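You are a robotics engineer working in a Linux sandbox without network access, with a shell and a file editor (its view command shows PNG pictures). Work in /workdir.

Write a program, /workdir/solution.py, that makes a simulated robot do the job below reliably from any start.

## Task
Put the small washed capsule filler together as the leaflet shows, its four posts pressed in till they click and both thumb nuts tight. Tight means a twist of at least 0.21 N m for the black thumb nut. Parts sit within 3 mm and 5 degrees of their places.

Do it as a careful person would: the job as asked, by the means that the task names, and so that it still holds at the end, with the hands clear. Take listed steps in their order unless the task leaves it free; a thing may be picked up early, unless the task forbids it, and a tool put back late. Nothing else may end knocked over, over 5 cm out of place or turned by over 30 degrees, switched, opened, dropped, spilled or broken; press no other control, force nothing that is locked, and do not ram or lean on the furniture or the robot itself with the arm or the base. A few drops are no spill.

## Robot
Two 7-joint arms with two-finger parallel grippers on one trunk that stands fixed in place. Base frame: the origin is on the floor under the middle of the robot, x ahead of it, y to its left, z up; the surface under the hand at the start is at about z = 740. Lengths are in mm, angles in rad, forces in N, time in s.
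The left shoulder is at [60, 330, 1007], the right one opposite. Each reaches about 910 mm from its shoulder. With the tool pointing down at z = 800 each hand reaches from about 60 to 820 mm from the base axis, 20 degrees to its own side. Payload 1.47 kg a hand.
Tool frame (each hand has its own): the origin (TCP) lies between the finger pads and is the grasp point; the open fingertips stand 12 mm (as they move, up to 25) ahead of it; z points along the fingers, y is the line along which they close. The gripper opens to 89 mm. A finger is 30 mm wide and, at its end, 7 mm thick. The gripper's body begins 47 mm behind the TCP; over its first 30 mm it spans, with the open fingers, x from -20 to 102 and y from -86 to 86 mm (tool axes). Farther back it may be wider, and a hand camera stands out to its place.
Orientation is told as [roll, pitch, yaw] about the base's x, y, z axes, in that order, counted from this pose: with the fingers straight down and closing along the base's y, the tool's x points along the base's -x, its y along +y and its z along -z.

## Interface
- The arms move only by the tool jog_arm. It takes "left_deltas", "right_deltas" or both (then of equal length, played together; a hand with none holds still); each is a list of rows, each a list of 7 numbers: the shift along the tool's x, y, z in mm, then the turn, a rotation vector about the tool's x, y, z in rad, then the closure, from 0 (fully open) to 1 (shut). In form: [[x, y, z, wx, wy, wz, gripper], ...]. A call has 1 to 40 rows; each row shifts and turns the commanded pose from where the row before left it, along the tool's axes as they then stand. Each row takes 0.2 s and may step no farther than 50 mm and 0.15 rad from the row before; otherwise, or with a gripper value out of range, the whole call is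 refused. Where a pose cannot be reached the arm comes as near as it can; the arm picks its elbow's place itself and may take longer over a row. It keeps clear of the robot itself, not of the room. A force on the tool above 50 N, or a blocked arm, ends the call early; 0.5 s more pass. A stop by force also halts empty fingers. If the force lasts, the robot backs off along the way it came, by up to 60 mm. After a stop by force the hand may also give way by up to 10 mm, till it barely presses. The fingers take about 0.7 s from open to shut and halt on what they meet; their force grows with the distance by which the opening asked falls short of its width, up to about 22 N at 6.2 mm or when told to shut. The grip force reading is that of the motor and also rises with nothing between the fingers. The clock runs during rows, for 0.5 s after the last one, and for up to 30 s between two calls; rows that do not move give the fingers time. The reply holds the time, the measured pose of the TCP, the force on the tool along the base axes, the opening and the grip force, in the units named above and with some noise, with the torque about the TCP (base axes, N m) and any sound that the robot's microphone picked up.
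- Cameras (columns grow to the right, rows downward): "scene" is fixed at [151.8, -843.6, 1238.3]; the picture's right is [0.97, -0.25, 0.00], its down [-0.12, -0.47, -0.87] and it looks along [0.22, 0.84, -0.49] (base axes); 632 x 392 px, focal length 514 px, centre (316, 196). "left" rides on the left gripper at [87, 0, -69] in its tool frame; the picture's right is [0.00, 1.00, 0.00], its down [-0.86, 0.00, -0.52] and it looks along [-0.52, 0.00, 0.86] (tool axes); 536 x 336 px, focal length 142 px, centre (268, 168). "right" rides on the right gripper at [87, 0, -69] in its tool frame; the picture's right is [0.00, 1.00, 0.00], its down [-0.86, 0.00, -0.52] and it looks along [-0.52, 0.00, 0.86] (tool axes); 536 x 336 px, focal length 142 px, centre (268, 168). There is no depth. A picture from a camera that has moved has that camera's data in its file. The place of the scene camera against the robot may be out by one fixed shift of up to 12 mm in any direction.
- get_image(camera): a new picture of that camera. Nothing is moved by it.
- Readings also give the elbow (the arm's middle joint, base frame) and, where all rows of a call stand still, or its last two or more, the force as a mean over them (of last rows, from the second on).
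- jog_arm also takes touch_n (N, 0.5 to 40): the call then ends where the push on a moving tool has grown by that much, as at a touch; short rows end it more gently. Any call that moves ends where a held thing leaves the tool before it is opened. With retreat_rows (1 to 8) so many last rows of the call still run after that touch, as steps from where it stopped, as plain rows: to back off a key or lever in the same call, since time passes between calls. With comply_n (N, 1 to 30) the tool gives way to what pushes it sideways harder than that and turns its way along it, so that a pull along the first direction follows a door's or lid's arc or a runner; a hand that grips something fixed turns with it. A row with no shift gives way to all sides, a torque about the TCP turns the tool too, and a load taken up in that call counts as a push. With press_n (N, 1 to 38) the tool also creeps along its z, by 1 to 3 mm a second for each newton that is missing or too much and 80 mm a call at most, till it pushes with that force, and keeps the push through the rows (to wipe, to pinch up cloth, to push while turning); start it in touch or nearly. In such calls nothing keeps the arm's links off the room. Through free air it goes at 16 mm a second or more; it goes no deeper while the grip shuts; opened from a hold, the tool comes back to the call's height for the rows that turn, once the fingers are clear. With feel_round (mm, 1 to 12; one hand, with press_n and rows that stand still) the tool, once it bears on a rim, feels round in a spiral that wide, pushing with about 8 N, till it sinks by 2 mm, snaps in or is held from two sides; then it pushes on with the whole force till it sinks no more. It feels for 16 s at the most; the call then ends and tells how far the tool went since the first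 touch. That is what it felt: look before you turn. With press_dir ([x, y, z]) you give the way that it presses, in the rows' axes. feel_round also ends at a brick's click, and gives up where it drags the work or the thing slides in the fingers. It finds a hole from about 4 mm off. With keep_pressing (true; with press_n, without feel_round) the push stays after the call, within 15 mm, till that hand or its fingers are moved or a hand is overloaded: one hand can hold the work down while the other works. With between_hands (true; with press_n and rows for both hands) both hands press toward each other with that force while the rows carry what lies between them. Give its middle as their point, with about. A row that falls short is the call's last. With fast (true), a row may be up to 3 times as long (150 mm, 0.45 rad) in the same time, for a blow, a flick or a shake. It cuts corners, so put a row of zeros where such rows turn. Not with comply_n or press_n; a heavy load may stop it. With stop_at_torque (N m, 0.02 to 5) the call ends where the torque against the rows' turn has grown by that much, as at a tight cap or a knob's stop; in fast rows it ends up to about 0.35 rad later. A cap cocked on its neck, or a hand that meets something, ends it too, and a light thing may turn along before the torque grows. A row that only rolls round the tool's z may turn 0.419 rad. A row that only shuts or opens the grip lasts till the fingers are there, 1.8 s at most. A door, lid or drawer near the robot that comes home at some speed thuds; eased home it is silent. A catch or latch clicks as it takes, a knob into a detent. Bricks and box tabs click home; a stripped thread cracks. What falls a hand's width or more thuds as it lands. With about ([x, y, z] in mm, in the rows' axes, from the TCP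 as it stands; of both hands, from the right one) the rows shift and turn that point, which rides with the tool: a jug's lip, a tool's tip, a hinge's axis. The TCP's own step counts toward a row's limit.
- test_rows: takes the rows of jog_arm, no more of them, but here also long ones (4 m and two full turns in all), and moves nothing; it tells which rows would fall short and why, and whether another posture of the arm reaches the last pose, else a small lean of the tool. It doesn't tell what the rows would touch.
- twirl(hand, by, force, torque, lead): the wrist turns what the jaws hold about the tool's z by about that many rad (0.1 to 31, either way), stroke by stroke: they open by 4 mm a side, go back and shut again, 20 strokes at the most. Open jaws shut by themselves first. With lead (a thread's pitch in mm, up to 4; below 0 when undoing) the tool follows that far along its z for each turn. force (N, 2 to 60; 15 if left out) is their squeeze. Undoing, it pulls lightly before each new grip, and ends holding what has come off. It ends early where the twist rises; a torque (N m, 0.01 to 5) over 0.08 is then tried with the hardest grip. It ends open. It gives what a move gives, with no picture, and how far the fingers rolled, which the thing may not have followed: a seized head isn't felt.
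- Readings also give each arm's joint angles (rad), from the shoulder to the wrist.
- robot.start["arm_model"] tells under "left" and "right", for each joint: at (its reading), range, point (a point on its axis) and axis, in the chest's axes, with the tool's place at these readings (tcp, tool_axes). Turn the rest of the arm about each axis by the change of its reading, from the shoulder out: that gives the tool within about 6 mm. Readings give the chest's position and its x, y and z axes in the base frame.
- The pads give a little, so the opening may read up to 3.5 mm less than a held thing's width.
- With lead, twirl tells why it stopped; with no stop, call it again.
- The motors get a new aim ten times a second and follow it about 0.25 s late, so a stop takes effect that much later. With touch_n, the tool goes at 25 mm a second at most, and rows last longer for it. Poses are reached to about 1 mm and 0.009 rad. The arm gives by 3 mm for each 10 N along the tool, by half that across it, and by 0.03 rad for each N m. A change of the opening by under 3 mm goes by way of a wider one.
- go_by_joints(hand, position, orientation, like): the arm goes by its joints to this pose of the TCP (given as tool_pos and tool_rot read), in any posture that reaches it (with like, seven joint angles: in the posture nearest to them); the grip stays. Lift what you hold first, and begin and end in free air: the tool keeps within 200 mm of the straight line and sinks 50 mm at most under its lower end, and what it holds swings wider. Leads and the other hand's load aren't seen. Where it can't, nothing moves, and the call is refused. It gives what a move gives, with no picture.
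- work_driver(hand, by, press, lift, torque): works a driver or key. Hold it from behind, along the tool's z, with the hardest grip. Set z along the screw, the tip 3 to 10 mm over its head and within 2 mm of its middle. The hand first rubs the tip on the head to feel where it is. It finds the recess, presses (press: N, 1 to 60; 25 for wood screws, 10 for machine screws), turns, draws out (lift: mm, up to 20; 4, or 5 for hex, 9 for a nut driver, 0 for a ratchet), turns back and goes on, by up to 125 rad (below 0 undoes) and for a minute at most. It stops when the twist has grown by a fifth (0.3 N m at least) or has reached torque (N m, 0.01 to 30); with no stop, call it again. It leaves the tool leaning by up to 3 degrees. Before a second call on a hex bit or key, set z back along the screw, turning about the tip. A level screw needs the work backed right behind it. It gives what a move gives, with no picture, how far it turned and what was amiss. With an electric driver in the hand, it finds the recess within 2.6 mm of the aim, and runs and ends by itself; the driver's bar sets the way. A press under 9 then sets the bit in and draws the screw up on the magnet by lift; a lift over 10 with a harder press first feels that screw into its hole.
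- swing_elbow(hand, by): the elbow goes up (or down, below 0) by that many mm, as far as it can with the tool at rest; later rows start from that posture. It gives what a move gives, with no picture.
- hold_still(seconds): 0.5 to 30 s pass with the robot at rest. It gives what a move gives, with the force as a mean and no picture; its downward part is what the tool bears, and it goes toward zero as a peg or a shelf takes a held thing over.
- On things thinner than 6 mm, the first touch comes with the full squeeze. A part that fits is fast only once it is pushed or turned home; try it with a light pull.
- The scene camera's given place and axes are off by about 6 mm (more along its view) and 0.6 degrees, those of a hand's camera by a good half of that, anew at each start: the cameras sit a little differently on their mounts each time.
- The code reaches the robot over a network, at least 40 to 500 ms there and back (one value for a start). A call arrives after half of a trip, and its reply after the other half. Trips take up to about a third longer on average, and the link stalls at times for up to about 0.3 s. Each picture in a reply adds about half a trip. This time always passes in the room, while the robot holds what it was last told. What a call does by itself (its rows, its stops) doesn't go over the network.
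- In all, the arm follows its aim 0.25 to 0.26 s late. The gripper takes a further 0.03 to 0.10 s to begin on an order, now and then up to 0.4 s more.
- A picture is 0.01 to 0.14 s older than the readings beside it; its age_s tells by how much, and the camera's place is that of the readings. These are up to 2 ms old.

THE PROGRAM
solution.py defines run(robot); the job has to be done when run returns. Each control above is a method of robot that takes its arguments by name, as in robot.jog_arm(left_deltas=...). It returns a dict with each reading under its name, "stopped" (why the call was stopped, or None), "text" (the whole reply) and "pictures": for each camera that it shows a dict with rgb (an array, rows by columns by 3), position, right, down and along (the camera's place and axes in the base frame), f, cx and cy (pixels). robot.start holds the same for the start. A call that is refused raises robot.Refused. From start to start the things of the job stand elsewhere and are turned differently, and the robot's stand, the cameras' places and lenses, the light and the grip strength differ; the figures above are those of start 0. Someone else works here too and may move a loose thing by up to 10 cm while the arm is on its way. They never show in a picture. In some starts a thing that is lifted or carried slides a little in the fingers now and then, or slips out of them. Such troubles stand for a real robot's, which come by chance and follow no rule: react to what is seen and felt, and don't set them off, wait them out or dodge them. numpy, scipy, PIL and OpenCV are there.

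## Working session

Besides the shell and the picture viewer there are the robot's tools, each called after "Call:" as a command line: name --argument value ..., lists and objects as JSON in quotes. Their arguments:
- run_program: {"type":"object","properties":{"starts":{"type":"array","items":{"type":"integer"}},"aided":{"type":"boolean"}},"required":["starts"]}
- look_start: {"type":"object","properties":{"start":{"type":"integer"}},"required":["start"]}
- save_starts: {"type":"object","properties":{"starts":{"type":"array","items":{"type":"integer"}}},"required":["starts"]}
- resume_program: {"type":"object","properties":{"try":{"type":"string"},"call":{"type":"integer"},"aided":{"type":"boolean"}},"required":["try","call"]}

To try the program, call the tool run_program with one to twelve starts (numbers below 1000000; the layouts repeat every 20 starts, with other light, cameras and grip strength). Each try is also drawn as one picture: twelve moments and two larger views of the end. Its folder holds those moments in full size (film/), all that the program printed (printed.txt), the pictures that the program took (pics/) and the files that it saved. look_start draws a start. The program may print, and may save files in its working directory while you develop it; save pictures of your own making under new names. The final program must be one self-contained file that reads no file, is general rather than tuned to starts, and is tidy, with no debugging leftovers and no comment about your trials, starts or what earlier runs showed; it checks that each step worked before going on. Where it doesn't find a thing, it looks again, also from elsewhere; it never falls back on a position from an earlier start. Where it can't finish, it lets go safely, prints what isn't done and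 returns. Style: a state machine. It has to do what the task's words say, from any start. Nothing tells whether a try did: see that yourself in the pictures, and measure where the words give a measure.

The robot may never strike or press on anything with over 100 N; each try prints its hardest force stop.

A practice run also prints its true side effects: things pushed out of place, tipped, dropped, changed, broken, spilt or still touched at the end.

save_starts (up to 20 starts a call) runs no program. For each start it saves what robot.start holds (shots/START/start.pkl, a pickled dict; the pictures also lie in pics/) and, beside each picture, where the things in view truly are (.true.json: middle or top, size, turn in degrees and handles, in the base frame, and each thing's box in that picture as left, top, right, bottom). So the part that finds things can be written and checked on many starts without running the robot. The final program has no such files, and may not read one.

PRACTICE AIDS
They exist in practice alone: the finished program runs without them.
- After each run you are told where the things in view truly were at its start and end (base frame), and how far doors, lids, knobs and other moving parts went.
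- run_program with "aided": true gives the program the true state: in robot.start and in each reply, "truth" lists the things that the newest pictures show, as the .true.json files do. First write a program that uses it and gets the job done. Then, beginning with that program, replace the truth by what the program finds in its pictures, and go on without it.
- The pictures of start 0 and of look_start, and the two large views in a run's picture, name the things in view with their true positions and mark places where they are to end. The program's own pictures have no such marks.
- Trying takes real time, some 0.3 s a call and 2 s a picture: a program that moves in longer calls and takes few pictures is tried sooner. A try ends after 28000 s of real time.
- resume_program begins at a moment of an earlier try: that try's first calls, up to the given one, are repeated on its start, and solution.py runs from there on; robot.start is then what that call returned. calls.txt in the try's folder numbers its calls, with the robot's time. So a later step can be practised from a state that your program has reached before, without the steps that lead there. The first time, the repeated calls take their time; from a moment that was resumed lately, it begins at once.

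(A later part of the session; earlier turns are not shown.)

Call:
run_program --starts '[121,128,130,133,134,138,125,136,129,135]' --aided true

```text
start 121: the program ran to its end; ended at 1439 s after 910 calls; force stops 0; side effects: none; picture: runs/033_start121/film.png
truly, at the start (base frame, mm): coil spring middle [199.0, -177.0, 750.0], turned -77.0 degrees; coil spring middle [383.0, -323.0, 750.0], turned -165.0 degrees; coil spring middle [600.0, -201.0, 750.0], turned 17.0 degrees; coil spring middle [505.0, -266.0, 750.0], turned -138.0 degrees; ejector plate middle [480.0, 285.0, 772.0], turned -90.0 degrees; long hole plate middle [285.0, 60.0, 770.0], turned -90.0 degrees; small middle plate middle [275.0, 285.0, 768.0], turned -90.0 degrees; small capping plate middle [377.0, 285.0, 769.0], turned -90.0 degrees; small guard frame middle [270.0, -165.0, 770.0], turned -90.0 degrees; steel washer middle [447.0, -105.0, 761.0], turned -90.0 degrees; steel washer middle [447.0, -145.0, 761.0], turned -90.0 degrees; small blue tamper middle [510.0, -165.0, 770.0], turned -90.0 degrees; white scraper card middle [525.0, 60.0, 779.0], turned -90.0 degrees; guide post middle [345.0, -105.0, 795.0], turned -90.0 degrees; guide post middle [345.0, -145.0, 795.0], turned -90.0 degrees; guide post middle [345.0, -185.0, 795.0], turned -90.0 degrees
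truly, at the end (base frame, mm): ejector plate middle [443.0, 60.0, 778.0], turned -91.0 degrees; long hole plate middle [443.0, 60.0, 801.0], turned -90.0 degrees; small middle plate middle [443.0, 60.0, 811.0], turned -90.0 degrees; small capping plate middle [443.0, 60.0, 820.0], turned -90.0 degrees; small guard frame middle [442.0, 60.0, 831.0], turned -90.0 degrees; small blue tamper middle [443.0, 59.0, 835.0], turned -91.0 degrees; white scraper card middle [396.0, 61.0, 797.0], turned -91.0 degrees; guide post middle [461.0, 129.0, 802.0], turned -75.0 degrees; guide post middle [425.0, 130.0, 802.0], turned -60.0 degrees; guide post middle [461.0, -11.0, 802.0], turned -75.0 degrees; guide post middle [425.0, -10.0, 802.0], turned -60.0 degrees; black thumb nut middle [443.0, -52.0, 816.0], turned -150.0 degrees; black thumb nut middle [444.0, 172.0, 816.0], turned -54.0 degrees; divider middle [565.0, -550.0, 774.0], turned 0.0 degrees; slotted block middle [565.0, -550.0, 750.0], turned 0.0 degrees; cloth tray middle [325.0, -775.0, 762.0], turned -90.0 degrees
19 placed, 1439s; thumb nuts tight; the filler is together

start 128: the program ran to its end; ended at 1564 s after 923 calls; force stops 0; side effects: none; picture: runs/033_start128/film.png
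truly, at the start (base frame, mm): coil spring middle [377.0, -265.0, 750.0], turned 34.0 degrees; coil spring middle [391.0, -94.0, 762.0], turned 12.0 degrees; coil spring middle [361.0, 40.0, 762.0], turned -24.0 degrees; coil spring middle [198.0, -67.0, 750.0], turned -115.0 degrees; ejector plate middle [480.0, 285.0, 772.0], turned -90.0 degrees; long hole plate middle [285.0, 60.0, 770.0], turned -90.0 degrees; small middle plate middle [275.0, 285.0, 768.0], turned -90.0 degrees; small capping plate middle [377.0, 285.0, 769.0], turned -90.0 degrees; small guard frame middle [270.0, -165.0, 770.0], turned -90.0 degrees; steel washer middle [447.0, -105.0, 761.0], turned -90.0 degrees; steel washer middle [447.0, -145.0, 761.0], turned -90.0 degrees; small blue tamper middle [563.0, -211.0, 766.0], turned -19.0 degrees; white scraper card middle [525.0, 60.0, 779.0], turned -90.0 degrees; guide post middle [345.0, -105.0, 795.0], turned -90.0 degrees; guide post middle [345.0, -145.0, 795.0], turned -90.0 degrees; guide post middle [345.0, -185.0, 795.0], turned -90.0 degrees
truly, at the end (base frame, mm): ejector plate middle [445.0, 60.0, 778.0], turned -90.0 degrees; long hole plate middle [445.0, 60.0, 801.0], turned -90.0 degrees; small middle plate middle [445.0, 60.0, 811.0], turned -90.0 degrees; small capping plate middle [445.0, 60.0, 820.0], turned -90.0 degrees; small guard frame middle [445.0, 60.0, 831.0], turned -90.0 degrees; small blue tamper middle [445.0, 60.0, 835.0], turned -90.0 degrees; white scraper card middle [398.0, 59.0, 797.0], turned -90.0 degrees; guide post middle [463.0, 129.0, 802.0], turned -75.0 degrees; guide post middle [427.0, 129.0, 802.0], turned -60.0 degrees; guide post middle [463.0, -11.0, 802.0], turned -75.0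 degrees; guide post middle [427.0, -11.0, 802.0], turned -60.0 degrees; black thumb nut middle [446.0, 171.0, 816.0], turned -103.0 degrees; black thumb nut middle [445.0, -53.0, 817.0], turned 154.0 degrees; divider middle [565.0, -550.0, 774.0], turned 0.0 degrees; slotted block middle [565.0, -550.0, 750.0], turned 0.0 degrees; cloth tray middle [325.0, -775.0, 762.0], turned -90.0 degrees
19 placed, 1564s; thumb nuts tight; the filler is together

start 130: the program ran to its end; ended at 1510 s after 898 calls; force stops 0; side effects: none; picture: runs/033_start130/film.png
truly, at the start (base frame, mm): coil spring middle [495.0, -272.0, 762.0], turned -73.0 degrees; coil spring middle [590.0, -353.0, 762.0], turned 162.0 degrees; coil spring middle [295.0, -285.0, 750.0], turned 153.0 degrees; coil spring middle [326.0, -116.0, 762.0], turned 89.0 degrees; ejector plate middle [657.0, 240.0, 759.0], turned 167.0 degrees; long hole plate middle [385.0, -40.0, 770.0], turned -90.0 degrees; small middle plate middle [375.0, 185.0, 768.0], turned -90.0 degrees; small capping plate middle [477.0, 185.0, 769.0], turned -90.0 degrees; small guard frame middle [370.0, -265.0, 770.0], turned -90.0 degrees; steel washer middle [547.0, -245.0, 761.0], turned -90.0 degrees; small blue tamper middle [610.0, -265.0, 770.0], turned -90.0 degrees; white scraper card middle [625.0, -40.0, 779.0], turned -90.0 degrees; guide post middle [445.0, -205.0, 795.0], turned -90.0 degrees; guide post middle [445.0, -245.0, 795.0], turned -90.0 degrees; guide post middle [445.0, -285.0, 795.0], turned -90.0 degrees; guide post middle [445.0, -325.0, 795.0], turned -90.0 degrees
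truly, at the end (base frame, mm): coil spring middle [561.0, -110.0, 785.0], turned -60.0 degrees; coil spring middle [524.0, 30.0, 785.0], turned 123.0 degrees; coil spring middle [525.0, -111.0, 785.0], turned 120.0 degrees; ejector plate middle [543.0, -40.0, 778.0], turned 90.0 degrees; long hole plate middle [542.0, -40.0, 801.0], turned -90.0 degrees; small middle plate middle [543.0, -40.0, 811.0], turned -90.0 degrees; small capping plate middle [543.0, -40.0, 820.0], turned -89.0 degrees; small guard frame middle [543.0, -39.0, 831.0], turned -90.0 degrees; small blue tamper middle [542.0, -39.0, 835.0], turned -90.0 degrees; white scraper card middle [496.0, -39.0, 797.0], turned -90.0 degrees; guide post middle [561.0, -110.0, 802.0], turned -90.0 degrees; guide post middle [525.0, -110.0, 802.0], turned -74.0 degrees; guide post middle [561.0, 30.0, 802.0], turned -60.0 degrees; guide post middle [525.0, 30.0, 802.0], turned -59.0 degrees; black thumb nut middle [544.0, -152.0, 816.0], turned 94.0 degrees; green t-shirt middle [471.0, 700.0, 770.0], its own corners (two of the hem, then the upper outer ends) [[370.0, 716.0, 746.0], [514.0, 782.0, 753.0], [512.0, 755.0, 745.0], [391.0, 659.0, 745.0]], the middle of its top edge [505.0, 681.0, 754.0], 22% lying open
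19 placed, 1510s; thumb nuts tight; the filler is together

start 133: the program ran to its end; ended at 1592 s after 976 calls; force stops 0; side effects: none; picture: runs/033_start133/film.png
truly, at the start (base frame, mm): coil spring middle [556.0, -287.0, 750.0], turned 95.0 degrees; coil spring middle [560.0, -38.0, 750.0], turned 145.0 degrees; coil spring middle [436.0, -230.0, 762.0], turned 134.0 degrees; coil spring middle [526.0, -63.0, 762.0], turned 159.0 degrees; ejector plate middle [480.0, 235.0, 772.0], turned -90.0 degrees; long hole plate middle [285.0, 10.0, 770.0], turned -90.0 degrees; small middle plate middle [275.0, 235.0, 768.0], turned -90.0 degrees; small capping plate middle [377.0, 235.0, 769.0], turned -90.0 degrees; small guard frame middle [270.0, -215.0, 770.0], turned -90.0 degrees; steel washer middle [447.0, -155.0, 761.0], turned -90.0 degrees; steel washer middle [447.0, -195.0, 761.0], turned -90.0 degrees; small blue tamper middle [510.0, -215.0, 770.0], turned -90.0 degrees; white scraper card middle [525.0, 10.0, 779.0], turned -90.0 degrees; guide post middle [345.0, -155.0, 795.0], turned -90.0 degrees; guide post middle [345.0, -195.0, 795.0], turned -90.0 degrees; guide post middle [345.0, -235.0, 795.0], turned -90.0 degrees
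truly, at the end (base frame, mm): coil spring middle [425.0, -59.0, 785.0], turned 124.0 degrees; ejector plate middle [444.0, 11.0, 778.0], turned -90.0 degrees; long hole plate middle [444.0, 11.0, 801.0], turned -90.0 degrees; small middle plate middle [444.0, 11.0, 811.0], turned -90.0 degrees; small capping plate middle [444.0, 11.0, 820.0], turned -90.0 degrees; small guard frame middle [443.0, 11.0, 831.0], turned -90.0 degrees; small blue tamper middle [443.0, 11.0, 835.0], turned -91.0 degrees; white scraper card middle [399.0, 11.0, 797.0], turned -90.0 degrees; guide post middle [462.0, 81.0, 802.0], turned -75.0 degrees; guide post middle [426.0, 81.0, 802.0], turned -90.0 degrees; guide post middle [461.0, -59.0, 802.0], turned -75.0 degrees; guide post middle [425.0, -59.0, 802.0], turned -75.0 degrees; black thumb nut middle [443.0, -101.0, 816.0], turned -175.0 degrees; black thumb nut middle [444.0, 123.0, 816.0], turned 82.0 degrees; divider middle [565.0, -600.0, 774.0], turned 0.0 degrees; green t-shirt middle [371.0, 750.0, 770.0], its own corners (two of the hem, then the upper outer ends) [[270.0, 766.0, 746.0], [414.0, 832.0, 753.0], [412.0, 805.0, 745.0], [291.0, 708.0, 745.0]], the middle of its top edge [405.0, 731.0, 754.0], 22% lying open
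19 placed, 1592s; thumb nuts tight; the filler is together

start 134: the program ran to its end; ended at 1847 s after 1014 calls; force stops 0; side effects: none; picture: runs/033_start134/film.png
truly, at the start (base frame, mm): coil spring middle [408.0, 0.0, 762.0], turned -15.0 degrees; coil spring middle [238.0, -93.0, 750.0], turned 1.0 degrees; coil spring middle [616.0, -241.0, 750.0], turned -174.0 degrees; coil spring middle [348.0, -340.0, 750.0], turned 153.0 degrees; ejector plate middle [530.0, 235.0, 772.0], turned -90.0 degrees; long hole plate middle [335.0, 10.0, 770.0], turned -90.0 degrees; small middle plate middle [325.0, 235.0, 768.0], turned -90.0 degrees; small capping plate middle [427.0, 235.0, 769.0], turned -90.0 degrees; small guard frame middle [320.0, -215.0, 770.0], turned -90.0 degrees; steel washer middle [497.0, -155.0, 761.0], turned -90.0 degrees; steel washer middle [497.0, -195.0, 761.0], turned -90.0 degrees; small blue tamper middle [497.0, -341.0, 758.0], turned -166.0 degrees; white scraper card middle [575.0, 10.0, 779.0], turned -90.0 degrees; guide post middle [395.0, -155.0, 795.0], turned -90.0 degrees; guide post middle [395.0, -195.0, 795.0], turned -90.0 degrees; guide post middle [395.0, -235.0, 795.0], turned -90.0 degrees
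truly, at the end (base frame, mm): coil spring middle [477.0, -60.0, 785.0], turned -161.0 degrees; ejector plate middle [494.0, 10.0, 778.0], turned -89.0 degrees; long hole plate middle [495.0, 9.0, 801.0], turned -90.0 degrees; small middle plate middle [494.0, 9.0, 811.0], turned -90.0 degrees; small capping plate middle [495.0, 9.0, 820.0], turned -90.0 degrees; small guard frame middle [494.0, 9.0, 831.0], turned -90.0 degrees; small blue tamper middle [495.0, 10.0, 835.0], turned -89.0 degrees; white scraper card middle [449.0, 8.0, 797.0], turned -90.0 degrees; guide post middle [512.0, 79.0, 802.0], turned -75.0 degrees; guide post middle [476.0, 79.0, 802.0], turned -89.0 degrees; guide post middle [512.0, -61.0, 802.0], turned -74.0 degrees; guide post middle [476.0, -61.0, 802.0], turned -74.0 degrees; black thumb nut middle [494.0, -103.0, 816.0], turned 70.0 degrees; black thumb nut middle [494.0, 121.0, 816.0], turned -98.0 degrees; green t-shirt middle [421.0, 750.0, 770.0], its own corners (two of the hem, then the upper outer ends) [[320.0, 766.0, 746.0], [464.0, 832.0, 753.0], [462.0, 805.0, 745.0], [341.0, 709.0, 745.0]], the middle of its top edge [455.0, 731.0, 754.0], 22% lying open; divider middle [615.0, -600.0, 774.0], turned 0.0 degrees
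19 placed, 1846s; approach: the spring is no longer where it was; check: the spring does not show in its place; thumb nuts tight; check: the scraper card does not show in its place; the filler is together

start 138: the program ran to its end; ended at 2512 s after 1596 calls; force stops 0; side effects: none; picture: runs/033_start138/film.png
truly, at the start (base frame, mm): coil spring middle [457.0, -396.0, 750.0], turned 128.0 degrees; coil spring middle [495.0, 5.0, 762.0], turned -72.0 degrees; coil spring middle [501.0, -154.0, 762.0], turned -50.0 degrees; coil spring middle [548.0, -380.0, 750.0], turned 119.0 degrees; ejector plate middle [630.0, 185.0, 772.0], turned -90.0 degrees; long hole plate middle [435.0, -40.0, 770.0], turned -90.0 degrees; small middle plate middle [425.0, 185.0, 768.0], turned -90.0 degrees; small capping plate middle [527.0, 185.0, 769.0], turned -90.0 degrees; small guard frame middle [420.0, -265.0, 770.0], turned -90.0 degrees; steel washer middle [597.0, -205.0, 761.0], turned -90.0 degrees; steel washer middle [597.0, -245.0, 761.0], turned -90.0 degrees; small blue tamper middle [661.0, -238.0, 770.0], turned -86.0 degrees; white scraper card middle [675.0, -40.0, 779.0], turned -90.0 degrees; guide post middle [495.0, -205.0, 795.0], turned -90.0 degrees; guide post middle [495.0, -245.0, 795.0], turned -90.0 degrees; guide post middle [495.0, -285.0, 795.0], turned -90.0 degrees
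truly, at the end (base frame, mm): coil spring middle [567.0, 27.0, 785.0], turned 178.0 degrees; coil spring middle [574.0, -113.0, 785.0], turned -21.0 degrees; ejector plate middle [589.0, -42.0, 778.0], turned -87.0 degrees; long hole plate middle [589.0, -43.0, 803.0], turned -87.0 degrees; small middle plate middle [425.0, 185.0, 768.0], turned -90.0 degrees; small capping plate middle [527.0, 185.0, 769.0], turned -90.0 degrees; small guard frame middle [420.0, -265.0, 770.0], turned -90.0 degrees; small blue tamper middle [661.0, -238.0, 770.0], turned -86.0 degrees; white scraper card middle [675.0, -40.0, 779.0], turned -90.0 degrees; guide post middle [610.0, -111.0, 802.0], turned -72.0 degrees; guide post middle [575.0, -113.0, 802.0], turned -72.0 degrees; guide post middle [603.0, 29.0, 802.0], turned -56.0 degrees; guide post middle [567.0, 27.0, 802.0], turned -57.0 degrees; black thumb nut middle [595.0, -154.0, 815.0], turned 20.0 degrees; black thumb nut middle [582.0, 70.0, 821.0], turned 30.0 degrees; green t-shirt middle [521.0, 700.0, 770.0], its own corners (two of the hem, then the upper outer ends) [[420.0, 716.0, 746.0], [564.0, 782.0, 753.0], [562.0, 755.0, 745.0], [441.0, 659.0, 745.0]], the middle of its top edge [555.0, 681.0, 754.0], 22% lying open
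14 placed, 2512s; s not run down; run_nuts_down: a thumb nut does not run down; run_nuts_down: a thumb nut does not run down; run_nuts_down: a thumb nut does not run down; run_nuts_down: a thumb nut does not run down; run_nuts_down: a thumb nut does not run down; not done: middle plate, capping plate, guard frame, scraper card, tamper, tightening

start 125: the program ran to its end; ended at 1787 s after 1033 calls; force stops 0; side effects: none; picture: runs/033_start125/film.png
truly, at the start (base frame, mm): coil spring middle [457.0, -102.0, 762.0], turned -122.0 degrees; coil spring middle [478.0, -480.0, 750.0], turned 76.0 degrees; coil spring middle [619.0, -245.0, 762.0], turned 66.0 degrees; ejector plate middle [580.0, 135.0, 772.0], turned -90.0 degrees; long hole plate middle [385.0, -90.0, 770.0], turned -90.0 degrees; small middle plate middle [375.0, 135.0, 768.0], turned -90.0 degrees; small capping plate middle [477.0, 135.0, 769.0], turned -90.0 degrees; small guard frame middle [370.0, -315.0, 770.0], turned -90.0 degrees; steel washer middle [547.0, -295.0, 761.0], turned -90.0 degrees; small blue tamper middle [643.0, -348.0, 770.0], turned 85.0 degrees; white scraper card middle [625.0, -90.0, 779.0], turned -90.0 degrees; guide post middle [445.0, -255.0, 795.0], turned -90.0 degrees; guide post middle [445.0, -295.0, 795.0], turned -90.0 degrees; guide post middle [445.0, -335.0, 795.0], turned -90.0 degrees; guide post middle [445.0, -375.0, 795.0], turned -90.0 degrees; black thumb nut middle [571.0, -477.0, 748.0], turned 31.0 degrees
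truly, at the end (base frame, mm): coil spring middle [564.0, -22.0, 785.0], turned 133.0 degrees; coil spring middle [526.0, -161.0, 785.0], turned -135.0 degrees; ejector plate middle [546.0, -92.0, 778.0], turned -90.0 degrees; long hole plate middle [546.0, -91.0, 801.0], turned -90.0 degrees; small middle plate middle [546.0, -92.0, 811.0], turned -90.0 degrees; small capping plate middle [546.0, -92.0, 820.0], turned -90.0 degrees; small guard frame middle [545.0, -92.0, 831.0], turned -90.0 degrees; small blue tamper middle [546.0, -92.0, 835.0], turned 90.0 degrees; white scraper card middle [499.0, -92.0, 797.0], turned -91.0 degrees; guide post middle [563.0, -162.0, 802.0], turned -75.0 degrees; guide post middle [527.0, -162.0, 802.0], turned -83.0 degrees; guide post middle [564.0, -22.0, 802.0], turned -43.0 degrees; guide post middle [528.0, -22.0, 802.0], turned -60.0 degrees; black thumb nut middle [545.0, -204.0, 816.0], turned 47.0 degrees; green t-shirt middle [471.0, 650.0, 770.0], its own corners (two of the hem, then the upper outer ends) [[370.0, 666.0, 746.0], [514.0, 732.0, 753.0], [512.0, 705.0, 745.0], [391.0, 609.0, 745.0]], the middle of its top edge [505.0, 631.0, 754.0], 22% lying open; washing basket middle [467.0, 775.0, 770.0], turned -90.0 degrees
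19 placed, 1786s; thumb nuts tight; the filler is together

start 136: the program ran to its end; ended at 2185 s after 1572 calls; force stops 0; side effects: none; picture: runs/033_start136/film.png
truly, at the start (base frame, mm): coil spring middle [356.0, 73.0, 762.0], turned -7.0 degrees; coil spring middle [415.0, -286.0, 762.0], turned -127.0 degrees; coil spring middle [489.0, -326.0, 762.0], turned 28.0 degrees; coil spring middle [226.0, -167.0, 762.0], turned -23.0 degrees; ejector plate middle [480.0, 185.0, 772.0], turned -90.0 degrees; long hole plate middle [285.0, -40.0, 770.0], turned -90.0 degrees; small middle plate middle [275.0, 185.0, 768.0], turned -90.0 degrees; small capping plate middle [377.0, 185.0, 769.0], turned -90.0 degrees; small guard frame middle [318.0, -466.0, 746.0], turned -148.0 degrees; steel washer middle [447.0, -205.0, 761.0], turned -90.0 degrees; steel washer middle [447.0, -245.0, 761.0], turned -90.0 degrees; small blue tamper middle [579.0, -294.0, 765.0], turned -169.0 degrees; white scraper card middle [525.0, -40.0, 779.0], turned -90.0 degrees; guide post middle [345.0, -205.0, 795.0], turned -90.0 degrees; guide post middle [345.0, -245.0, 795.0], turned -90.0 degrees; guide post middle [345.0, -285.0, 795.0], turned -90.0 degrees
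truly, at the end (base frame, mm): coil spring middle [422.0, 30.0, 785.0], turned 75.0 degrees; ejector plate middle [441.0, -39.0, 778.0], turned -88.0 degrees; long hole plate middle [442.0, -39.0, 802.0], turned -89.0 degrees; small middle plate middle [275.0, 185.0, 768.0], turned -90.0 degrees; small capping plate middle [377.0, 185.0, 769.0], turned -90.0 degrees; small guard frame middle [318.0, -466.0, 746.0], turned -148.0 degrees; small blue tamper middle [580.0, -294.0, 765.0], turned -169.0 degrees; white scraper card middle [525.0, -40.0, 779.0], turned -90.0 degrees; guide post middle [461.0, -108.0, 802.0], turned -89.0 degrees; guide post middle [425.0, -109.0, 802.0], turned -74.0 degrees; guide post middle [458.0, 32.0, 802.0], turned -59.0 degrees; guide post middle [422.0, 31.0, 802.0], turned -43.0 degrees; black thumb nut middle [439.0, 73.0, 820.0], turned -1.0 degrees; black thumb nut middle [444.0, -151.0, 816.0], turned 44.0 degrees; green t-shirt middle [371.0, 700.0, 770.0], its own corners (two of the hem, then the upper outer ends) [[271.0, 716.0, 746.0], [415.0, 782.0, 753.0], [413.0, 754.0, 745.0], [291.0, 658.0, 745.0]], the middle of its top edge [406.0, 681.0, 754.0], 22% lying open; divider middle [565.0, -650.0, 774.0], turned 0.0 degrees
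14 placed, 2185s; s not run down; run_nuts_down: a thumb nut does not run down; run_nuts_down: a thumb nut does not run down; run_nuts_down: a thumb nut does not run down; run_nuts_down: a thumb nut does not run down; run_nuts_down: a thumb nut does not run down; not done: middle plate, capping plate, guard frame, scraper card, tamper, tightening

start 129: the program ran to its end; ended at 1911 s after 956 calls; force stops 0; side effects: none; picture: runs/033_start129/film.png
truly, at the start (base frame, mm): coil spring middle [211.0, 55.0, 750.0], turned -108.0 degrees; coil spring middle [197.0, -70.0, 750.0], turned 59.0 degrees; coil spring middle [556.0, -18.0, 750.0], turned 13.0 degrees; coil spring middle [367.0, -377.0, 747.0], turned -1.0 degrees; ejector plate middle [480.0, 185.0, 772.0], turned -90.0 degrees; long hole plate middle [285.0, -40.0, 770.0], turned -90.0 degrees; small middle plate middle [275.0, 185.0, 768.0], turned -90.0 degrees; small capping plate middle [377.0, 185.0, 769.0], turned -90.0 degrees; small guard frame middle [270.0, -265.0, 770.0], turned -90.0 degrees; small blue tamper middle [513.0, -394.0, 758.0], turned 19.0 degrees; white scraper card middle [525.0, -40.0, 779.0], turned -90.0 degrees; guide post middle [345.0, -205.0, 795.0], turned -90.0 degrees; guide post middle [345.0, -245.0, 795.0], turned -90.0 degrees; guide post middle [345.0, -285.0, 795.0], turned -90.0 degrees; guide post middle [345.0, -325.0, 795.0], turned -90.0 degrees; black thumb nut middle [436.0, -313.0, 760.0], turned -105.0 degrees
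truly, at the end (base frame, mm): coil spring middle [427.0, 30.0, 785.0], turned -12.0 degrees; ejector plate middle [445.0, -39.0, 778.0], turned -90.0 degrees; long hole plate middle [445.0, -38.0, 801.0], turned -90.0 degrees; small middle plate middle [445.0, -38.0, 811.0], turned -90.0 degrees; small capping plate middle [445.0, -38.0, 820.0], turned -90.0 degrees; small guard frame middle [445.0, -39.0, 831.0], turned -90.0 degrees; small blue tamper middle [446.0, -39.0, 835.0], turned 90.0 degrees; white scraper card middle [398.0, -39.0, 797.0], turned -89.0 degrees; guide post middle [463.0, -109.0, 802.0], turned -90.0 degrees; guide post middle [427.0, -109.0, 802.0], turned -75.0 degrees; guide post middle [462.0, 31.0, 802.0], turned -60.0 degrees; guide post middle [426.0, 31.0, 802.0], turned -45.0 degrees; black thumb nut middle [445.0, -151.0, 816.0], turned -117.0 degrees; black thumb nut middle [444.0, 73.0, 817.0], turned 92.0 degrees; divider middle [565.0, -650.0, 774.0], turned 0.0 degrees; slotted block middle [565.0, -650.0, 750.0], turned 0.0 degrees
19 placed, 1910s; pick: the fingers did not get hold of the spring; approach: the spring is no longer where it was; thumb nuts tight; the filler is together

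start 135: the program ran to its end; ended at 1619 s after 971 calls; force stops 0; side effects: none; picture: runs/033_start135/film.png
truly, at the start (base frame, mm): coil spring middle [209.0, -200.0, 750.0], turned -12.0 degrees; coil spring middle [408.0, -323.0, 747.0], turned 3.0 degrees; coil spring middle [540.0, -121.0, 762.0], turned -27.0 degrees; coil spring middle [287.0, -347.0, 750.0], turned -101.0 degrees; ejector plate middle [480.0, 235.0, 772.0], turned -90.0 degrees; long hole plate middle [285.0, 10.0, 770.0], turned -90.0 degrees; small middle plate middle [275.0, 235.0, 768.0], turned -90.0 degrees; small capping plate middle [377.0, 235.0, 769.0], turned -90.0 degrees; small guard frame middle [270.0, -215.0, 770.0], turned -90.0 degrees; steel washer middle [447.0, -155.0, 761.0], turned -90.0 degrees; steel washer middle [447.0, -195.0, 761.0], turned -90.0 degrees; small blue tamper middle [540.0, -319.0, 766.0], turned -15.0 degrees; white scraper card middle [525.0, 10.0, 779.0], turned -90.0 degrees; guide post middle [345.0, -155.0, 795.0], turned -90.0 degrees; guide post middle [345.0, -195.0, 795.0], turned -90.0 degrees; guide post middle [345.0, -235.0, 795.0], turned -90.0 degrees
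truly, at the end (base frame, mm): coil spring middle [427.0, 77.0, 785.0], turned 18.0 degrees; ejector plate middle [444.0, 9.0, 778.0], turned -91.0 degrees; long hole plate middle [445.0, 8.0, 801.0], turned -91.0 degrees; small middle plate middle [444.0, 9.0, 811.0], turned -91.0 degrees; small capping plate middle [444.0, 9.0, 820.0], turned -91.0 degrees; small guard frame middle [444.0, 9.0, 831.0], turned -91.0 degrees; small blue tamper middle [444.0, 10.0, 835.0], turned 89.0 degrees; white scraper card middle [395.0, 9.0, 797.0], turned -91.0 degrees; guide post middle [463.0, 78.0, 802.0], turned -76.0 degrees; guide post middle [364.0, 62.0, 768.0], turned -99.0 degrees; guide post middle [461.0, -62.0, 802.0], turned -77.0 degrees; guide post middle [425.0, -62.0, 802.0], turned -60.0 degrees; black thumb nut middle [446.0, 120.0, 816.0], turned 148.0 degrees; black thumb nut middle [443.0, -104.0, 816.0], turned 39.0 degrees; divider middle [565.0, -600.0, 774.0], turned 0.0 degrees; slotted block middle [565.0, -600.0, 750.0], turned 0.0 degrees
19 placed, 1619s; seat: the post does not find its way; the post is caught on what guides it; thumb nuts tight; the filler is together
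```

```bash
cd /workdir; grep -n "RUN_NUTS" runs/033_start136/log.txt | head -2; n=$(grep -m1 "RUN_NUTS" runs/033_start136/log.txt | sed 's/^\[\([0-9]*\).*/\1/'); ./L 033_start136 $((n-45)) $((n+135)) ' test \|CHOOSE' | cut -c1-165 | awk '/ jog /{if($0!~/stopped|torque|press|touch/ ) next} {print}'
```

```text
616:[608 989s] RUN_NUTS_DOWN thumb nut  cpu272 
747:[744 1200s] RUN_NUTS_DOWN thumb nut  cpu281 
[570 936s] base [445.96 -39.81 752.] -0.24 moved 0.3 m1.30
[570 936s] seen True thumb nut m1.09 [446.44 -151.79 822.74] yaw-0.6 tilt0.1 off [0.95 0.02 -0.26]
[570 936s] >> thumb nut in place
[570 936s] APPROACH thumb nut 
[572 944s] plan left direct hold 0 open 40.8 34.8 wind [2.59 2.68] goal [446.43 72.19 815.]
[586 954s] cand thumb nut m1.28 [259.28 -325.9 760.93] yaw14.8 tilt0.1 
[586 954s] confirm True thumb nut m1.59 [259.29 -325.9 760.91] yaw18.0 tilt0.1 
[587 954s] plan left direct hold 0 open 40.8 34.8 wind [2.85 2.94] goal [446.43 72.19 815.]
[587 954s] PICK thumb nut 
[591 968s] jog l 8 {'touch_n': 4} [259.6 -324.8 779.5] [-0.01 -0. 1.57] F [0.2 0.1 -0.4] M -0.03 w 40.3 
[594 971s] CARRY thumb nut 
[597 976s] load shift [0. 0. 0.] [0. 0. 0.] thumb nut m0.95 [445.02 70.05 856.49] yaw135.2 tilt0.5 | before 
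[597 976s] base [445.05 -39.87 752.] -0.28 moved 0.9 m1.54
[597 976s] SEAT thumb nut 
[599 980s] jog l 7 {'touch_n': 3} [445.2 72.1 853.3] [0. 0. 2.35] F [0. 0. 0.1] M 0.02 w 25.9 
[600 982s] jog l 7 {'touch_n': 3} [445.6 72.3 843.5] [0. 0. 2.35] F [0.7 -0.2 -0.3] M -0.01 w 25.9 {'stopped': 'row 7 (left hand): TOUCH
[601 984s] jog l 5 {'press_n': 5} [445.6 72.3 843.5] [0. -0. 2.35] F [-1.3 2.2 5.1] M 0.0 w 25.9 
[604 988s] CHECK thumb nut 
[608 989s] base [445.09 -39.95 752.] -0.41 moved 0.1 m1.49
[608 989s] seen True thumb nut m1.14 [445.96 71.87 824.62] yaw-0.6 tilt0.2 off [0.08 -0.18 1.62]
[608 989s] >> thumb nut in place
[608 989s] RUN_NUTS_DOWN thumb nut 
[614 995s] base [445.71 -39.51 752.] -0.26 moved 0.8 m1.35
[614 995s] seen True thumb nut m0.99 [445.21 -151.97 824.93] yaw0.1 tilt0.1 off [0. -0.46 1.93]
[617 1002s] jog l 8 {'touch_n': 4} [445.1 -151.6 844.] [0. -0.01 2.35] F [0.3 -0.7 -0.4] M -0.01 w 37.2 
[621 1009s] jog l 15 {'stop_at_torque': 0.12} [445.2 -152. 846.4] [-0. -0.01 -0.41] F [-0.9 -0.8 0.1] M 0.01 w 25.9 
[625 1018s] jog l 15 {'stop_at_torque': 0.12} [445.1 -152. 844.6] [0. 0. -0.62] F [-2.4 -0.2 -0.5] M -0.03 w 26.0 
[632 1031s] jog l 15 {'stop_at_torque': 0.12} [444.7 -151.9 844.] [0. -0. -0.63] F [0.6 -1. -0.7] M 0.03 w 27.4 
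[636 1041s] jog l 15 {'stop_at_torque': 0.12} [442.9 -151.8 842.2] [0. 0. -0.64] F [0.3 1.8 0.4] M -0.03 w 27.5 
[640 1051s] jog l 15 {'stop_at_torque': 0.12} [444.4 -152.1 841.4] [0. -0. -0.65] F [-2.5 0.2 0.4] M 0.04 w 26.0 
[646 1062s] jog l 15 {'stop_at_torque': 0.12} [443.5 -152. 840.9] [0. 0. -0.64] F [-2.9 -1. -0.4] M 0.03 w 27.9 
[653 1074s] jog l 15 {'stop_at_torque': 0.12} [444.1 -151.9 840.] [0. 0. -0.64] F [-1.3 0.9 1.] M -0.05 w 27.2 
[658 1085s] jog l 15 {'stop_at_torque': 0.12} [444.4 -152.2 839.9] [-0. -0.01 -0.64] F [-2.7 -2.1 0.2] M 0.04 w 26.2 
[664 1094s] jog l 5 {'stop_at_torque': 0.12} [445.2 -152.4 839.] [-0. 0.01 2.9] F [0.9 -3.2 -0.2] M 0.05 w 28.1 
[673 1101s] base [445.31 -39.74 752.] -0.44 moved 0.5 m1.33
[673 1101s] seen True thumb nut m0.92 [444.19 -152.45 815.61] yaw-0.7 tilt0.4 off [-0.27 -0.71 -1.71]
[679 1106s] base [444.92 -40.51 752.] -0.29 moved 0.9 m1.41
[679 1106s] seen True thumb nut m1.11 [445.96 71.68 824.64] yaw-0.5 tilt0.5 off [0.48 0.19 1.64]
[683 1113s] jog l 8 {'touch_n': 4} [445.1 73. 845.3] [0. -0.01 2.61] F [-0.7 0.1 0.3] M -0.03 w 36.9 
[689 1122s] jog l 15 {'stop_at_torque': 0.12} [445.4 72.1 844.6] [-0.01 -0.01 0.01] F [2.2 1. 3.1] M 0.02 w 27.7 
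[693 1131s] jog l 15 {'stop_at_torque': 0.12} [444.1 72. 843.5] [-0. -0. -0.03] F [-0.3 -0.1 0.1] M -0.03 w 27.8 
[697 1142s] jog l 15 {'stop_at_torque': 0.12} [445.5 72. 842.6] [0. -0. -0.03] F [2.1 1.1 0.6] M 0.13 w 26.0 
[701 1151s] jog l 15 {'stop_at_torque': 0.12} [445.3 72.2 842.1] [0. 0.01 -3.04] F [1.5 -1.1 -0.3] M -0.08 w 26.0 {'stopped': 'row 6 (left hand): the torque grew by 
[710 1158s] base [444.14 -40.54 752.] -0.12 moved 0.8 m1.45
[710 1158s] seen True thumb nut m1.02 [444.86 72.22 821.17] yaw0.1 tilt0.3 off [0.48 0.76 -0.2]
[713 1165s] jog l 8 {'touch_n': 4} [444.1 69.6 841.3] [0. 0. 2.62] F [0. 0. 0.] M -0.03 w 36.1 
[718 1170s] jog l 15 {'stop_at_torque': 0.12} [444.1 73. 842.3] [0. -0. -1.64] F [0.6 0.6 0.6] M 0.0 w 26.0 {'stopped': 'row 3 (left hand): the torque grew by the am
[727 1179s] base [444.03 -39.88 752.] 0.19 moved 0.7 m1.46
[727 1179s] seen True thumb nut m1.02 [444.09 72.36 821.45] yaw0.4 tilt0.4 off [0.43 0.25 0.35]
[731 1187s] jog l 8 {'touch_n': 4} [442.6 71.7 843.1] [-0.01 0. 2.62] F [0.3 -0.7 -0.6] M -0.04 w 36.2 
[739 1195s] jog l 15 {'stop_at_torque': 0.12} [444. 72.4 842.6] [-0. 0. -1.35] F [1.2 0. -0.1] M -0.09 w 27.9 {'stopped': 'row 2 (left hand): the torque grew by the 
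[742 1198s] MISHAP a thumb nut does not run down
[742 1198s] >> run_nuts_down: a thumb nut does not run down
[742 1198s] RECOVER thumb nut 
```

```bash
cd /workdir && n=$(grep -m1 "does not find" runs/033_start135/log.txt | sed 's/^\[\([0-9]*\).*/\1/'); ./L 033_start135 $((n-28)) $((n+14)) ' test ' | cut -c1-215
```

```text
[119 195s] plan right direct hold 0 open 24 18 wind [1.49 1.36] goal [427.24 80.07 758.2]
[121 199s] jog r 9 [410.1 -255.1 868.4] [0. 0. -0.78] F [-0.6 0.8 -0.3] M -0.02 w 39.6 
[123 200s] jog r 3 [343.8 -197. 876.] [0. -0.01 -1.05] F [0.2 0.2 0.3] M -0.02 w 39.6 
[124 200s] confirm True post m0.41 [346.33 -194.8 795.5] yaw0.2 tilt0.0 err[1.33 0.2 0.5] tt 0
[125 200s] plan right direct hold 0 open 24 18 wind [1.49 1.36] goal [427.24 80.07 758.2]
[125 200s] PICK post 
[126 203s] jog r 2 [347.2 -194.9 870.5] [-0. 0.01 -1.05] F [0.6 0. -0.5] M 0.01 w 23.4 
[127 204s] jog r 1 [345.9 -194.1 871.7] [0. -0. -1.05] F [-1. -0.7 0.3] M -0.01 w 23.4 
[128 205s] jog r 1 [347.3 -194.6 871.5] [0. -0. -1.05] F [0.5 0.3 -0.4] M 0.02 w 23.4 
[129 206s] jog r 1 [346.2 -195.2 871.5] [0. -0. -1.04] F [0. 0. -0.2] M 0.0 w 23.4 
[130 211s] jog r 22 {'touch_n': 4} [346.2 -195.2 807.] [0. -0. -1.05] F [-0.1 -0.6 0.5] M -0.01 w 23.4 
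[131 212s] jog r 2 [346.5 -195.1 807.1] [-0.01 -0. -1.05] F [-1. 0.2 0.2] M 0.01 w 9.9 
[132 214s] jog r 4 [345.8 -195.8 834.6] [-0.01 -0. -1.06] F [-0.1 0.1 -0.7] M -0.01 w 9.3 
[132 214s] CARRY post 
[133 217s] jog r 11 [426.3 81.4 880.1] [0.01 -0. -0.52] F [-0.4 -0.4 -0.6] M 0.01 w 9.3 
[134 217s] load shift [0. 0. 0.] [0. 0. 0.] post m0.41 [426.18 81.29 870.76] yaw-29.6 tilt1.9 | before 
[134 217s] base [445.8 10.66 752.] 0.4 moved 0.5 m1.44
[134 217s] SEAT post 
[135 220s] jog r 3 [429.4 80.9 855.1] [0. 0. -0.52] F [0.1 -0.4 1.7] M -0.03 w 9.3 
[136 221s] jog r 7 {'touch_n': 5} [428.4 80.5 855.] [0. 0. -0.52] F [0.3 -0.4 0.8] M -0.01 w 9.3 {'stopped': 'row 2 (right hand): TOUCH
[137 222s] jog r 1 [427.3 80.2 859.4] [-0. -0. -0.52] F [-0.2 0.3 0.] M 0.01 w 9.3 
[138 222s] jog r 1 [428.2 80.6 859.3] [-0.01 -0. -0.52] F [-0.8 -0.7 0.1] M 0.0 w 9.3 
[139 223s] jog r 1 [427.4 80.1 858.9] [0. 0. -0.51] F [1. 0.6 -0.2] M -0.01 w 9.3 
[140 225s] jog r 9 {'touch_n': 5} [426.8 80.3 855.2] [0. 0. -0.51] F [-0.3 -0.5 0.6] M 0.01 w 9.3 {'stopped': 'row 6 (right hand): TOUCH
[141 227s] jog r 5 {'press_n': 7} [427.8 81.1 854.8] [0. 0.01 -0.51] F [-2.1 -0.6 6.1] M 0.02 w 9.3 
[142 228s] jog r 1 [427.6 81.2 854.8] [0. 0. -0.51] F [-0.5 -0.9 4.6] M 0.01 w 9.3 
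[143 228s] jog r 1 [427.4 80.4 855.] [0.01 0. -0.52] F [0.5 1.6 1.6] M 0.04 w 9.3 
[144 230s] jog r 1 [427.8 79.8 855.8] [-0.01 0. -0.52] F [0.4 -0.6 -1.1] M -0.01 w 9.3 
[145 232s] jog r 1 [427.3 80.7 855.4] [-0.01 0. -0.52] F [0.5 -0.2 -0.6] M 0.0 w 9.3 
[146 232s] jog r 1 [427.2 80.9 856.5] [-0.01 0. -0.52] F [-0.6 0.8 -0.1] M -0.02 w 9.3 
[147 250s] jog r 3 {'press_n': 7, 'feel_round': 4} [427.6 81. 853.6] [-0. -0. -0.52] F [-0.9 0. 6.] M 0.0 w 10.0 {'the right tool went since the first touch': '[-0.3, -0.1, -1.3]'}
[147 250s] MISHAP the post does not find its way
[147 250s] >> seat: the post does not find its way
[147 250s] RECOVER post 
[148 251s] jog r 6 {'touch_n': 3} [427.4 80.7 853.7] [-0.01 -0. -0.52] F [-0.4 0. 1.3] M -0.02 w 10.0 {'stopped': 'row 2 (right hand): TOUCH
[148 251s] >> the post is caught on what guides it
[149 252s] jog r 2 [426.7 80.4 853.4] [-0.01 -0. -0.52] F [0.9 0.1 -0.3] M -0.02 w 17.9 
[150 254s] jog r 5 [425.2 79.3 894.7] [-0.01 -0. -0.52] F [1. -0.1 0.2] M -0.02 w 17.9 
[151 254s] jog r 1 [426.6 79.9 901.9] [-0.01 -0. -0.52] F [0.8 0.4 0.] M 0.01 w 17.9 
[151 254s] CHECK post 
[151 254s] >> post in place
[151 254s] CHOOSE post rss153/285
[151 254s] APPROACH post 
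[152 254s] plan right direct hold 0 open 24 18 wind [1.37 1.37] goal [464.29 -59.21 758.2]
[154 258s] jog r 11 [369.3 -317.9 880.6] [-0.01 -0. -1.31] F [0. -0.1 0.] M 0.04 w 40.1 
[155 259s] jog r 2 [369.4 -320.4 865.3] [0. 0. -1.31] F [-0.5 0.2 -0.9] M 0.01 w 39.7 
[157 261s] jog r 5 [346.2 -234.8 875.5] [-0. -0. -1.04] F [0.1 0.1 0.1] M 0.0 w 39.9 
[158 261s] confirm True post m0.42 [346.49 -234.8 795.5] yaw0.2 tilt0.0 err[1.49 0.2 0.5] tt 0
[159 261s] plan right direct hold 0 open 24 18 wind [1.37 1.37] goal [464.29 -59.21 758.2]
[159 261s] PICK post 
[160 263s] jog r 2 [347.3 -234.9 871.8] [-0. 0. -1.05] F [-0.1 -0.1 -0.7] M 0.02 w 23.7 
[161 264s] jog r 1 [346.3 -235.2 871.7] [-0. 0. -1.05] F [-0.3 0.6 0.6] M 0.0 w 23.7 
```

```bash
cd /workdir && for k in 138 121 128 130 133 134 125 129 135; do echo "$k: $(grep 'seen.*thumb nut' runs/033_start$k/log.txt | head -9 | sed 's/.*nut m[0-9.]* \[ *[-0-9.]* *\([-0-9]*\)[0-9.]* *\([0-9.]*\).*/\1:\2/' | tr '\n' ' ')"; done; grep -h " twi " runs/033_start1{21,28,29}/log.txt | sed 's/  */ /g' | cut -c1-30,75-330 | head -12
```

```text
138: -151:821.47 72:822.24 -151:825.02 -153:814.22 71:823.96 72:821.84 72:822.07 -152:815.78 71:821.15 
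121: 172:823.04 -51:822.66 -51:824.18 -52:816.77 171:824.56 171:816.47 171:816.32 -51:816.44 171:817.43 
128: 171:823.41 -52:823.97 -52:823.46 -52:817.5 171:823.65 170:816.03 171:817.47 -52:818.5 170:816.1 
130: -151:824.9 72:824.71 -151:824.27 -152:816.34 72:823.92 72:818.19 72:817.56 -151:815.98 72:817.25 
133: 123:823.42 -100:823.66 -101:824.27 -101:816.05 123:824.54 123:816.84 123:815.49 -100:815.79 122:815.8 
134: 121:824.23 -104:824.57 -102:824.29 -103:815.77 120:825.07 121:816.43 121:816.73 -102:817.03 121:816.5 
125: -201:823.94 22:825.18 -200:824.57 -203:816.69 21:824.68 20:817.88 21:816.37 -204:815.16 20:816.59 
129: -152:823.97 72:824.05 -152:824.36 -152:817.96 71:824.45 72:817.14 72:816.67 -151:815.69 72:818.36 
135: 122:823.36 -102:822.9 -102:824.51 -103:816.79 120:823.99 120:816.03 120:816.73 -103:816.54 119:815.57 
[712 1151s] twi r 1 {'hand': '5} [443.4 171.2 837.9] [ 0. 0. -2.1] F [-0.1 1.1 -0.4] M 0.04 w 42.0 {'stopped': 'the twist at the wrist rose to the torque asked for', 'fingers rolled': '0.96', 'strokes': '2'}
[724 1187s] twi r 1 {'hand': '5} [442.8 -52.2 836.8] [-0. -0. -2.2] F [ 0.3 0.6 -1. ] M 0.0 w 40.1 {'stopped': 'the twist at the wrist rose to the torque asked for', 'fingers rolled': '2.688', 'strokes': '4'}
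[739 1214s] twi r 1 {'hand': '5} [443.8 171.9 838.3] [ 0. 0. -2.12] F [0.5 0. 0.4] M 0.01 w 39.8 {'stopped': 'the twist at the wrist rose to the torque asked for', 'fingers rolled': '0.017', 'strokes': '2'}
[702 1197s] twi r 1 {'hand': '5} [445.4 171.2 837.5] [ 0. -0. 2.53] F [0.2 0.9 0.8] M -0.04 w 41.3 {'stopped': 'the twist at the wrist rose to the torque asked for', 'fingers rolled': '5.498', 'strokes': '4'}
[729 1251s] twi r 1 {'hand': '5} [444.9 -52.9 839.2] [ 0. 0.01 -2.41] F [ 0.3 -0.1 0.6] M -0.01 w 39.8 {'stopped': 'the twist at the wrist rose to the torque asked for', 'fingers rolled': '2.67', 'strokes': '4'}
[747 1282s] twi r 1 {'hand': '5} [445.5 171.2 837.8] [ 0. 0. -2.2] F [ 0.5 -0.2 -0.7] M 0.0 w 40.0 {'stopped': 'the twist at the wrist rose to the torque asked for', 'fingers rolled': '0.035', 'strokes': '2'}
[764 1544s] twi l 1 {'hand': '} [444.5 72.8 838.3] [-0. 0. 2.79] F [-0.1 0.3 0.5] M 0.0 w 42.3 {'stopped': 'the twist at the wrist rose to the torque asked for', 'fingers rolled': '0.785', 'strokes': '2'}
[779 1576s] twi l 1 {'hand': '} [ 445.6 -151. 836.3] [0.01 0. 2.27] F [-0.1 0.2 0.5] M -0.02 w 40.7 {'stopped': 'the twist at the wrist rose to the torque asked for', 'fingers rolled': '0.035', 'strokes': '2'}
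[793 1607s] twi l 1 {'hand': '} [444.3 73.1 839. ] [0. 0.01 2.53] F [-0.1 0. -0.8] M -0.03 w 40.6 {'stopped': 'the twist at the wrist rose to the torque asked for', 'fingers rolled': '0.017', 'strokes': '2'}
```

```bash
cd /workdir && for k in 134 129; do for n in $(grep "MISHAP" runs/033_start$k/log.txt | sed 's/^\[\([0-9]*\).*/\1/'); do echo "== $k $n"; W=150 ./S 033_start$k $((n-14)) $((n+45)) | head -14; done; done; grep -c . runs/033_start*/log.txt | tr '\n' ' '; grep -h "rss" runs/033_start*/log.txt | sed 's/.*rss//' | sort -t/ -k2 -n | tail -1
```

```text
== 134 241
229 seen True ejector plate m1.0 [493.7 10.1 777.7] yaw0.7 tilt0.5 err[-0.2 0.1 -0.3] tt 0 off [-0.2 0.5 -0.5]
229 >> ejector plate in place
229 plan NONE
241 cand spring m0.4 [268.0 -40.1 747.0] yaw90.1 tilt90.0 
241 confirm False spring m0.9 [267.7 -39.3 737.4] yaw92.7 tilt84.6 
241 >> approach: the spring is no longer where it was
258 truth ((238.0, -93.0, 750.0), 1.0, 0) ((348.0, -340.0, 750.0), 153.0, 0) ((414.0, -70.0, 762.0), -4.0, 0) ((616.0, -241.0, 750.0), -174.0, 0)
258 cand spring m1.0 [414.5 -69.7 763.1] yaw-0.2 tilt0.2 err[0.5 0.2 1.1] tt 0
259 plan right direct hold 0 open 29.0 23.0
275 cand spring m1.0 [414.7 -70.4 761.5] yaw-18.4 tilt0.1 err[0.7 -0.4 -0.4] tt 0
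275 confirm True spring m1.0 [415. -70.4 762.] yaw-20.7 tilt0.0 err[1. -0.4 0.] tt 0
276 plan right direct hold 0 open 29.0 23.0
285 load shift [0. 0. 0.] [0. 0. 0.] spring m0.7 [511.6 83.6 882.6] yaw0.7 tilt2.4 err[1.6 0.6 -0.3] tt 1
== 134 384
384 seen True spring m0.7 [513.8 -63.7 792.1] yaw0.6 tilt0.2 err[1.8 -2.7 7.1] tt 0 off [1.4 -2.9 7.4]
384 >> check: the spring does not show in its place
385 plan right direct hold 0 open 20.4 20.0
400 cand spring m0.3 [502.4 -32.0 783.6] yaw4.5 tilt0.1 
400 confirm True spring m1.1 [511.5 -60.8 784.8] yaw15.8 tilt0.1 err[-0.4 0.1 -0.1] tt 0
400 >> spring in place
401 plan right direct hold 0 open 29.0 20.0
416 cand spring m1.1 [347.9 -339.7 750.2] yaw-5.1 tilt0.0 err[-0.0 0.2 0.2] tt 0
416 confirm True spring m1.1 [348.0 -339.7 750.2] yaw-1.9 tilt0.0 err[0.0 0.2 0.2] tt 0
417 plan right direct hold 0 open 29.0 20.0
423 load shift [0. 0. 0.] [0. 0. 0.] spring m0.4 [474.9 -57.5 883.0] yaw-134.0 tilt2.6 err[-0.0 0.4 3.0] tt 0
== 134 947
947 seen True scraper card m0.4 [450.0 8.3 791.7] yaw0.3 tilt0.5 err[1.0 0.3 -5.2] tt 4 off [3.2 -0.3 -4.7]
947 >> check: the scraper card does not show in its place
948 plan left direct hold 2 open 84 78
962 cand scraper card m0.4 [448.8 9.0 798.3] yaw0.0 tilt3.1 err[-0.1 1.0 1.3] tt 4
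962 confirm True scraper card m0.4 [448.8 9.0 798.2] yaw-0.0 tilt3.1 err[-0.2 1.0 1.2] tt 4
962 >> scraper card in place
964 plan right direct hold 1 open 26 20
978 cand tamper m0.7 [496.7 -341.6 757.6] yaw103.5 tilt0.2 err[-0.2 -0.6 -0.4] tt 0
978 confirm True tamper m0.8 [496.7 -341.5 758.2] yaw103.5 tilt0.3 err[-0.2 -0.5 0.2] tt 0
979 plan right direct hold 1 open 26 20
== 129 292
287 cand spring m0.8 [196.9 -70.0 750.5] yaw30.0 tilt0.2 
287 confirm True spring m0.8 [196.8 -69.9 750.5] yaw25.1 tilt0.2 
288 plan right direct hold 0 open 29.0 23.0
292 >> pick: the fingers did not get hold of the spring
295 plan right direct hold 0 open 23.0 20.0
309 cand spring m0.4 [217.0 -88.4 747.3] yaw91.7 tilt90.0 
309 confirm False spring m0.8 [196.8 -69.9 750.5] yaw25.1 tilt0.2 
309 >> approach: the spring is no longer where it was
325 truth ((205.0, -122.0, 750.0), 51.0, 0) ((211.0, 55.0, 750.0), -108.0, 0) ((367.0, -377.0, 747.0), -1.0, 90) ((464.0, -110.0, 785.0), 13.0, 0)
325 cand spring m1.3 [205.1 -121.1 749.9] yaw-7.7 tilt0.1 err[0.1 0.8 -0.0] tt 0
327 plan left direct hold 0 open 29.0 20.0
== 129 309
295 plan right direct hold 0 open 23.0 20.0
309 cand spring m0.4 [217.0 -88.4 747.3] yaw91.7 tilt90.0 
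309 confirm False spring m0.8 [196.8 -69.9 750.5] yaw25.1 tilt0.2 
309 >> approach: the spring is no longer where it was
325 truth ((205.0, -122.0, 750.0), 51.0, 0) ((211.0, 55.0, 750.0), -108.0, 0) ((367.0, -377.0, 747.0), -1.0, 90) ((464.0, -110.0, 785.0), 13.0, 0)
325 cand spring m1.3 [205.1 -121.1 749.9] yaw-7.7 tilt0.1 err[0.1 0.8 -0.0] tt 0
327 plan left direct hold 0 open 29.0 20.0
341 cand spring m0.9 [204.8 -121.6 749.7] yaw-3.2 tilt0.0 err[-0.1 0.3 -0.2] tt 0
341 confirm True spring m0.9 [204.9 -121.6 750.0] yaw-4.6 tilt0.1 err[-0.0 0.3 0.0] tt 0
342 plan left direct hold 0 open 29.0 20.0
350 load shift [0. 0. 0.] [0. 0. 0.] spring m0.6 [428.6 -110.2 880.7] yaw44.2 tilt0.6 err[0.6 0.8 -1.2] tt 0
runs/033_start121/log.txt:926 runs/033_start125/log.txt:1025 runs/033_start128/log.txt:928 runs/033_start129/log.txt:960 runs/033_start130/log.txt:918 runs/033_start133/log.txt:976 runs/033_start134/log.txt:1011 runs/033_start135/log.txt:984 runs/033_start136/log.txt:1540 runs/033_start138/log.txt:1524 158/287
```

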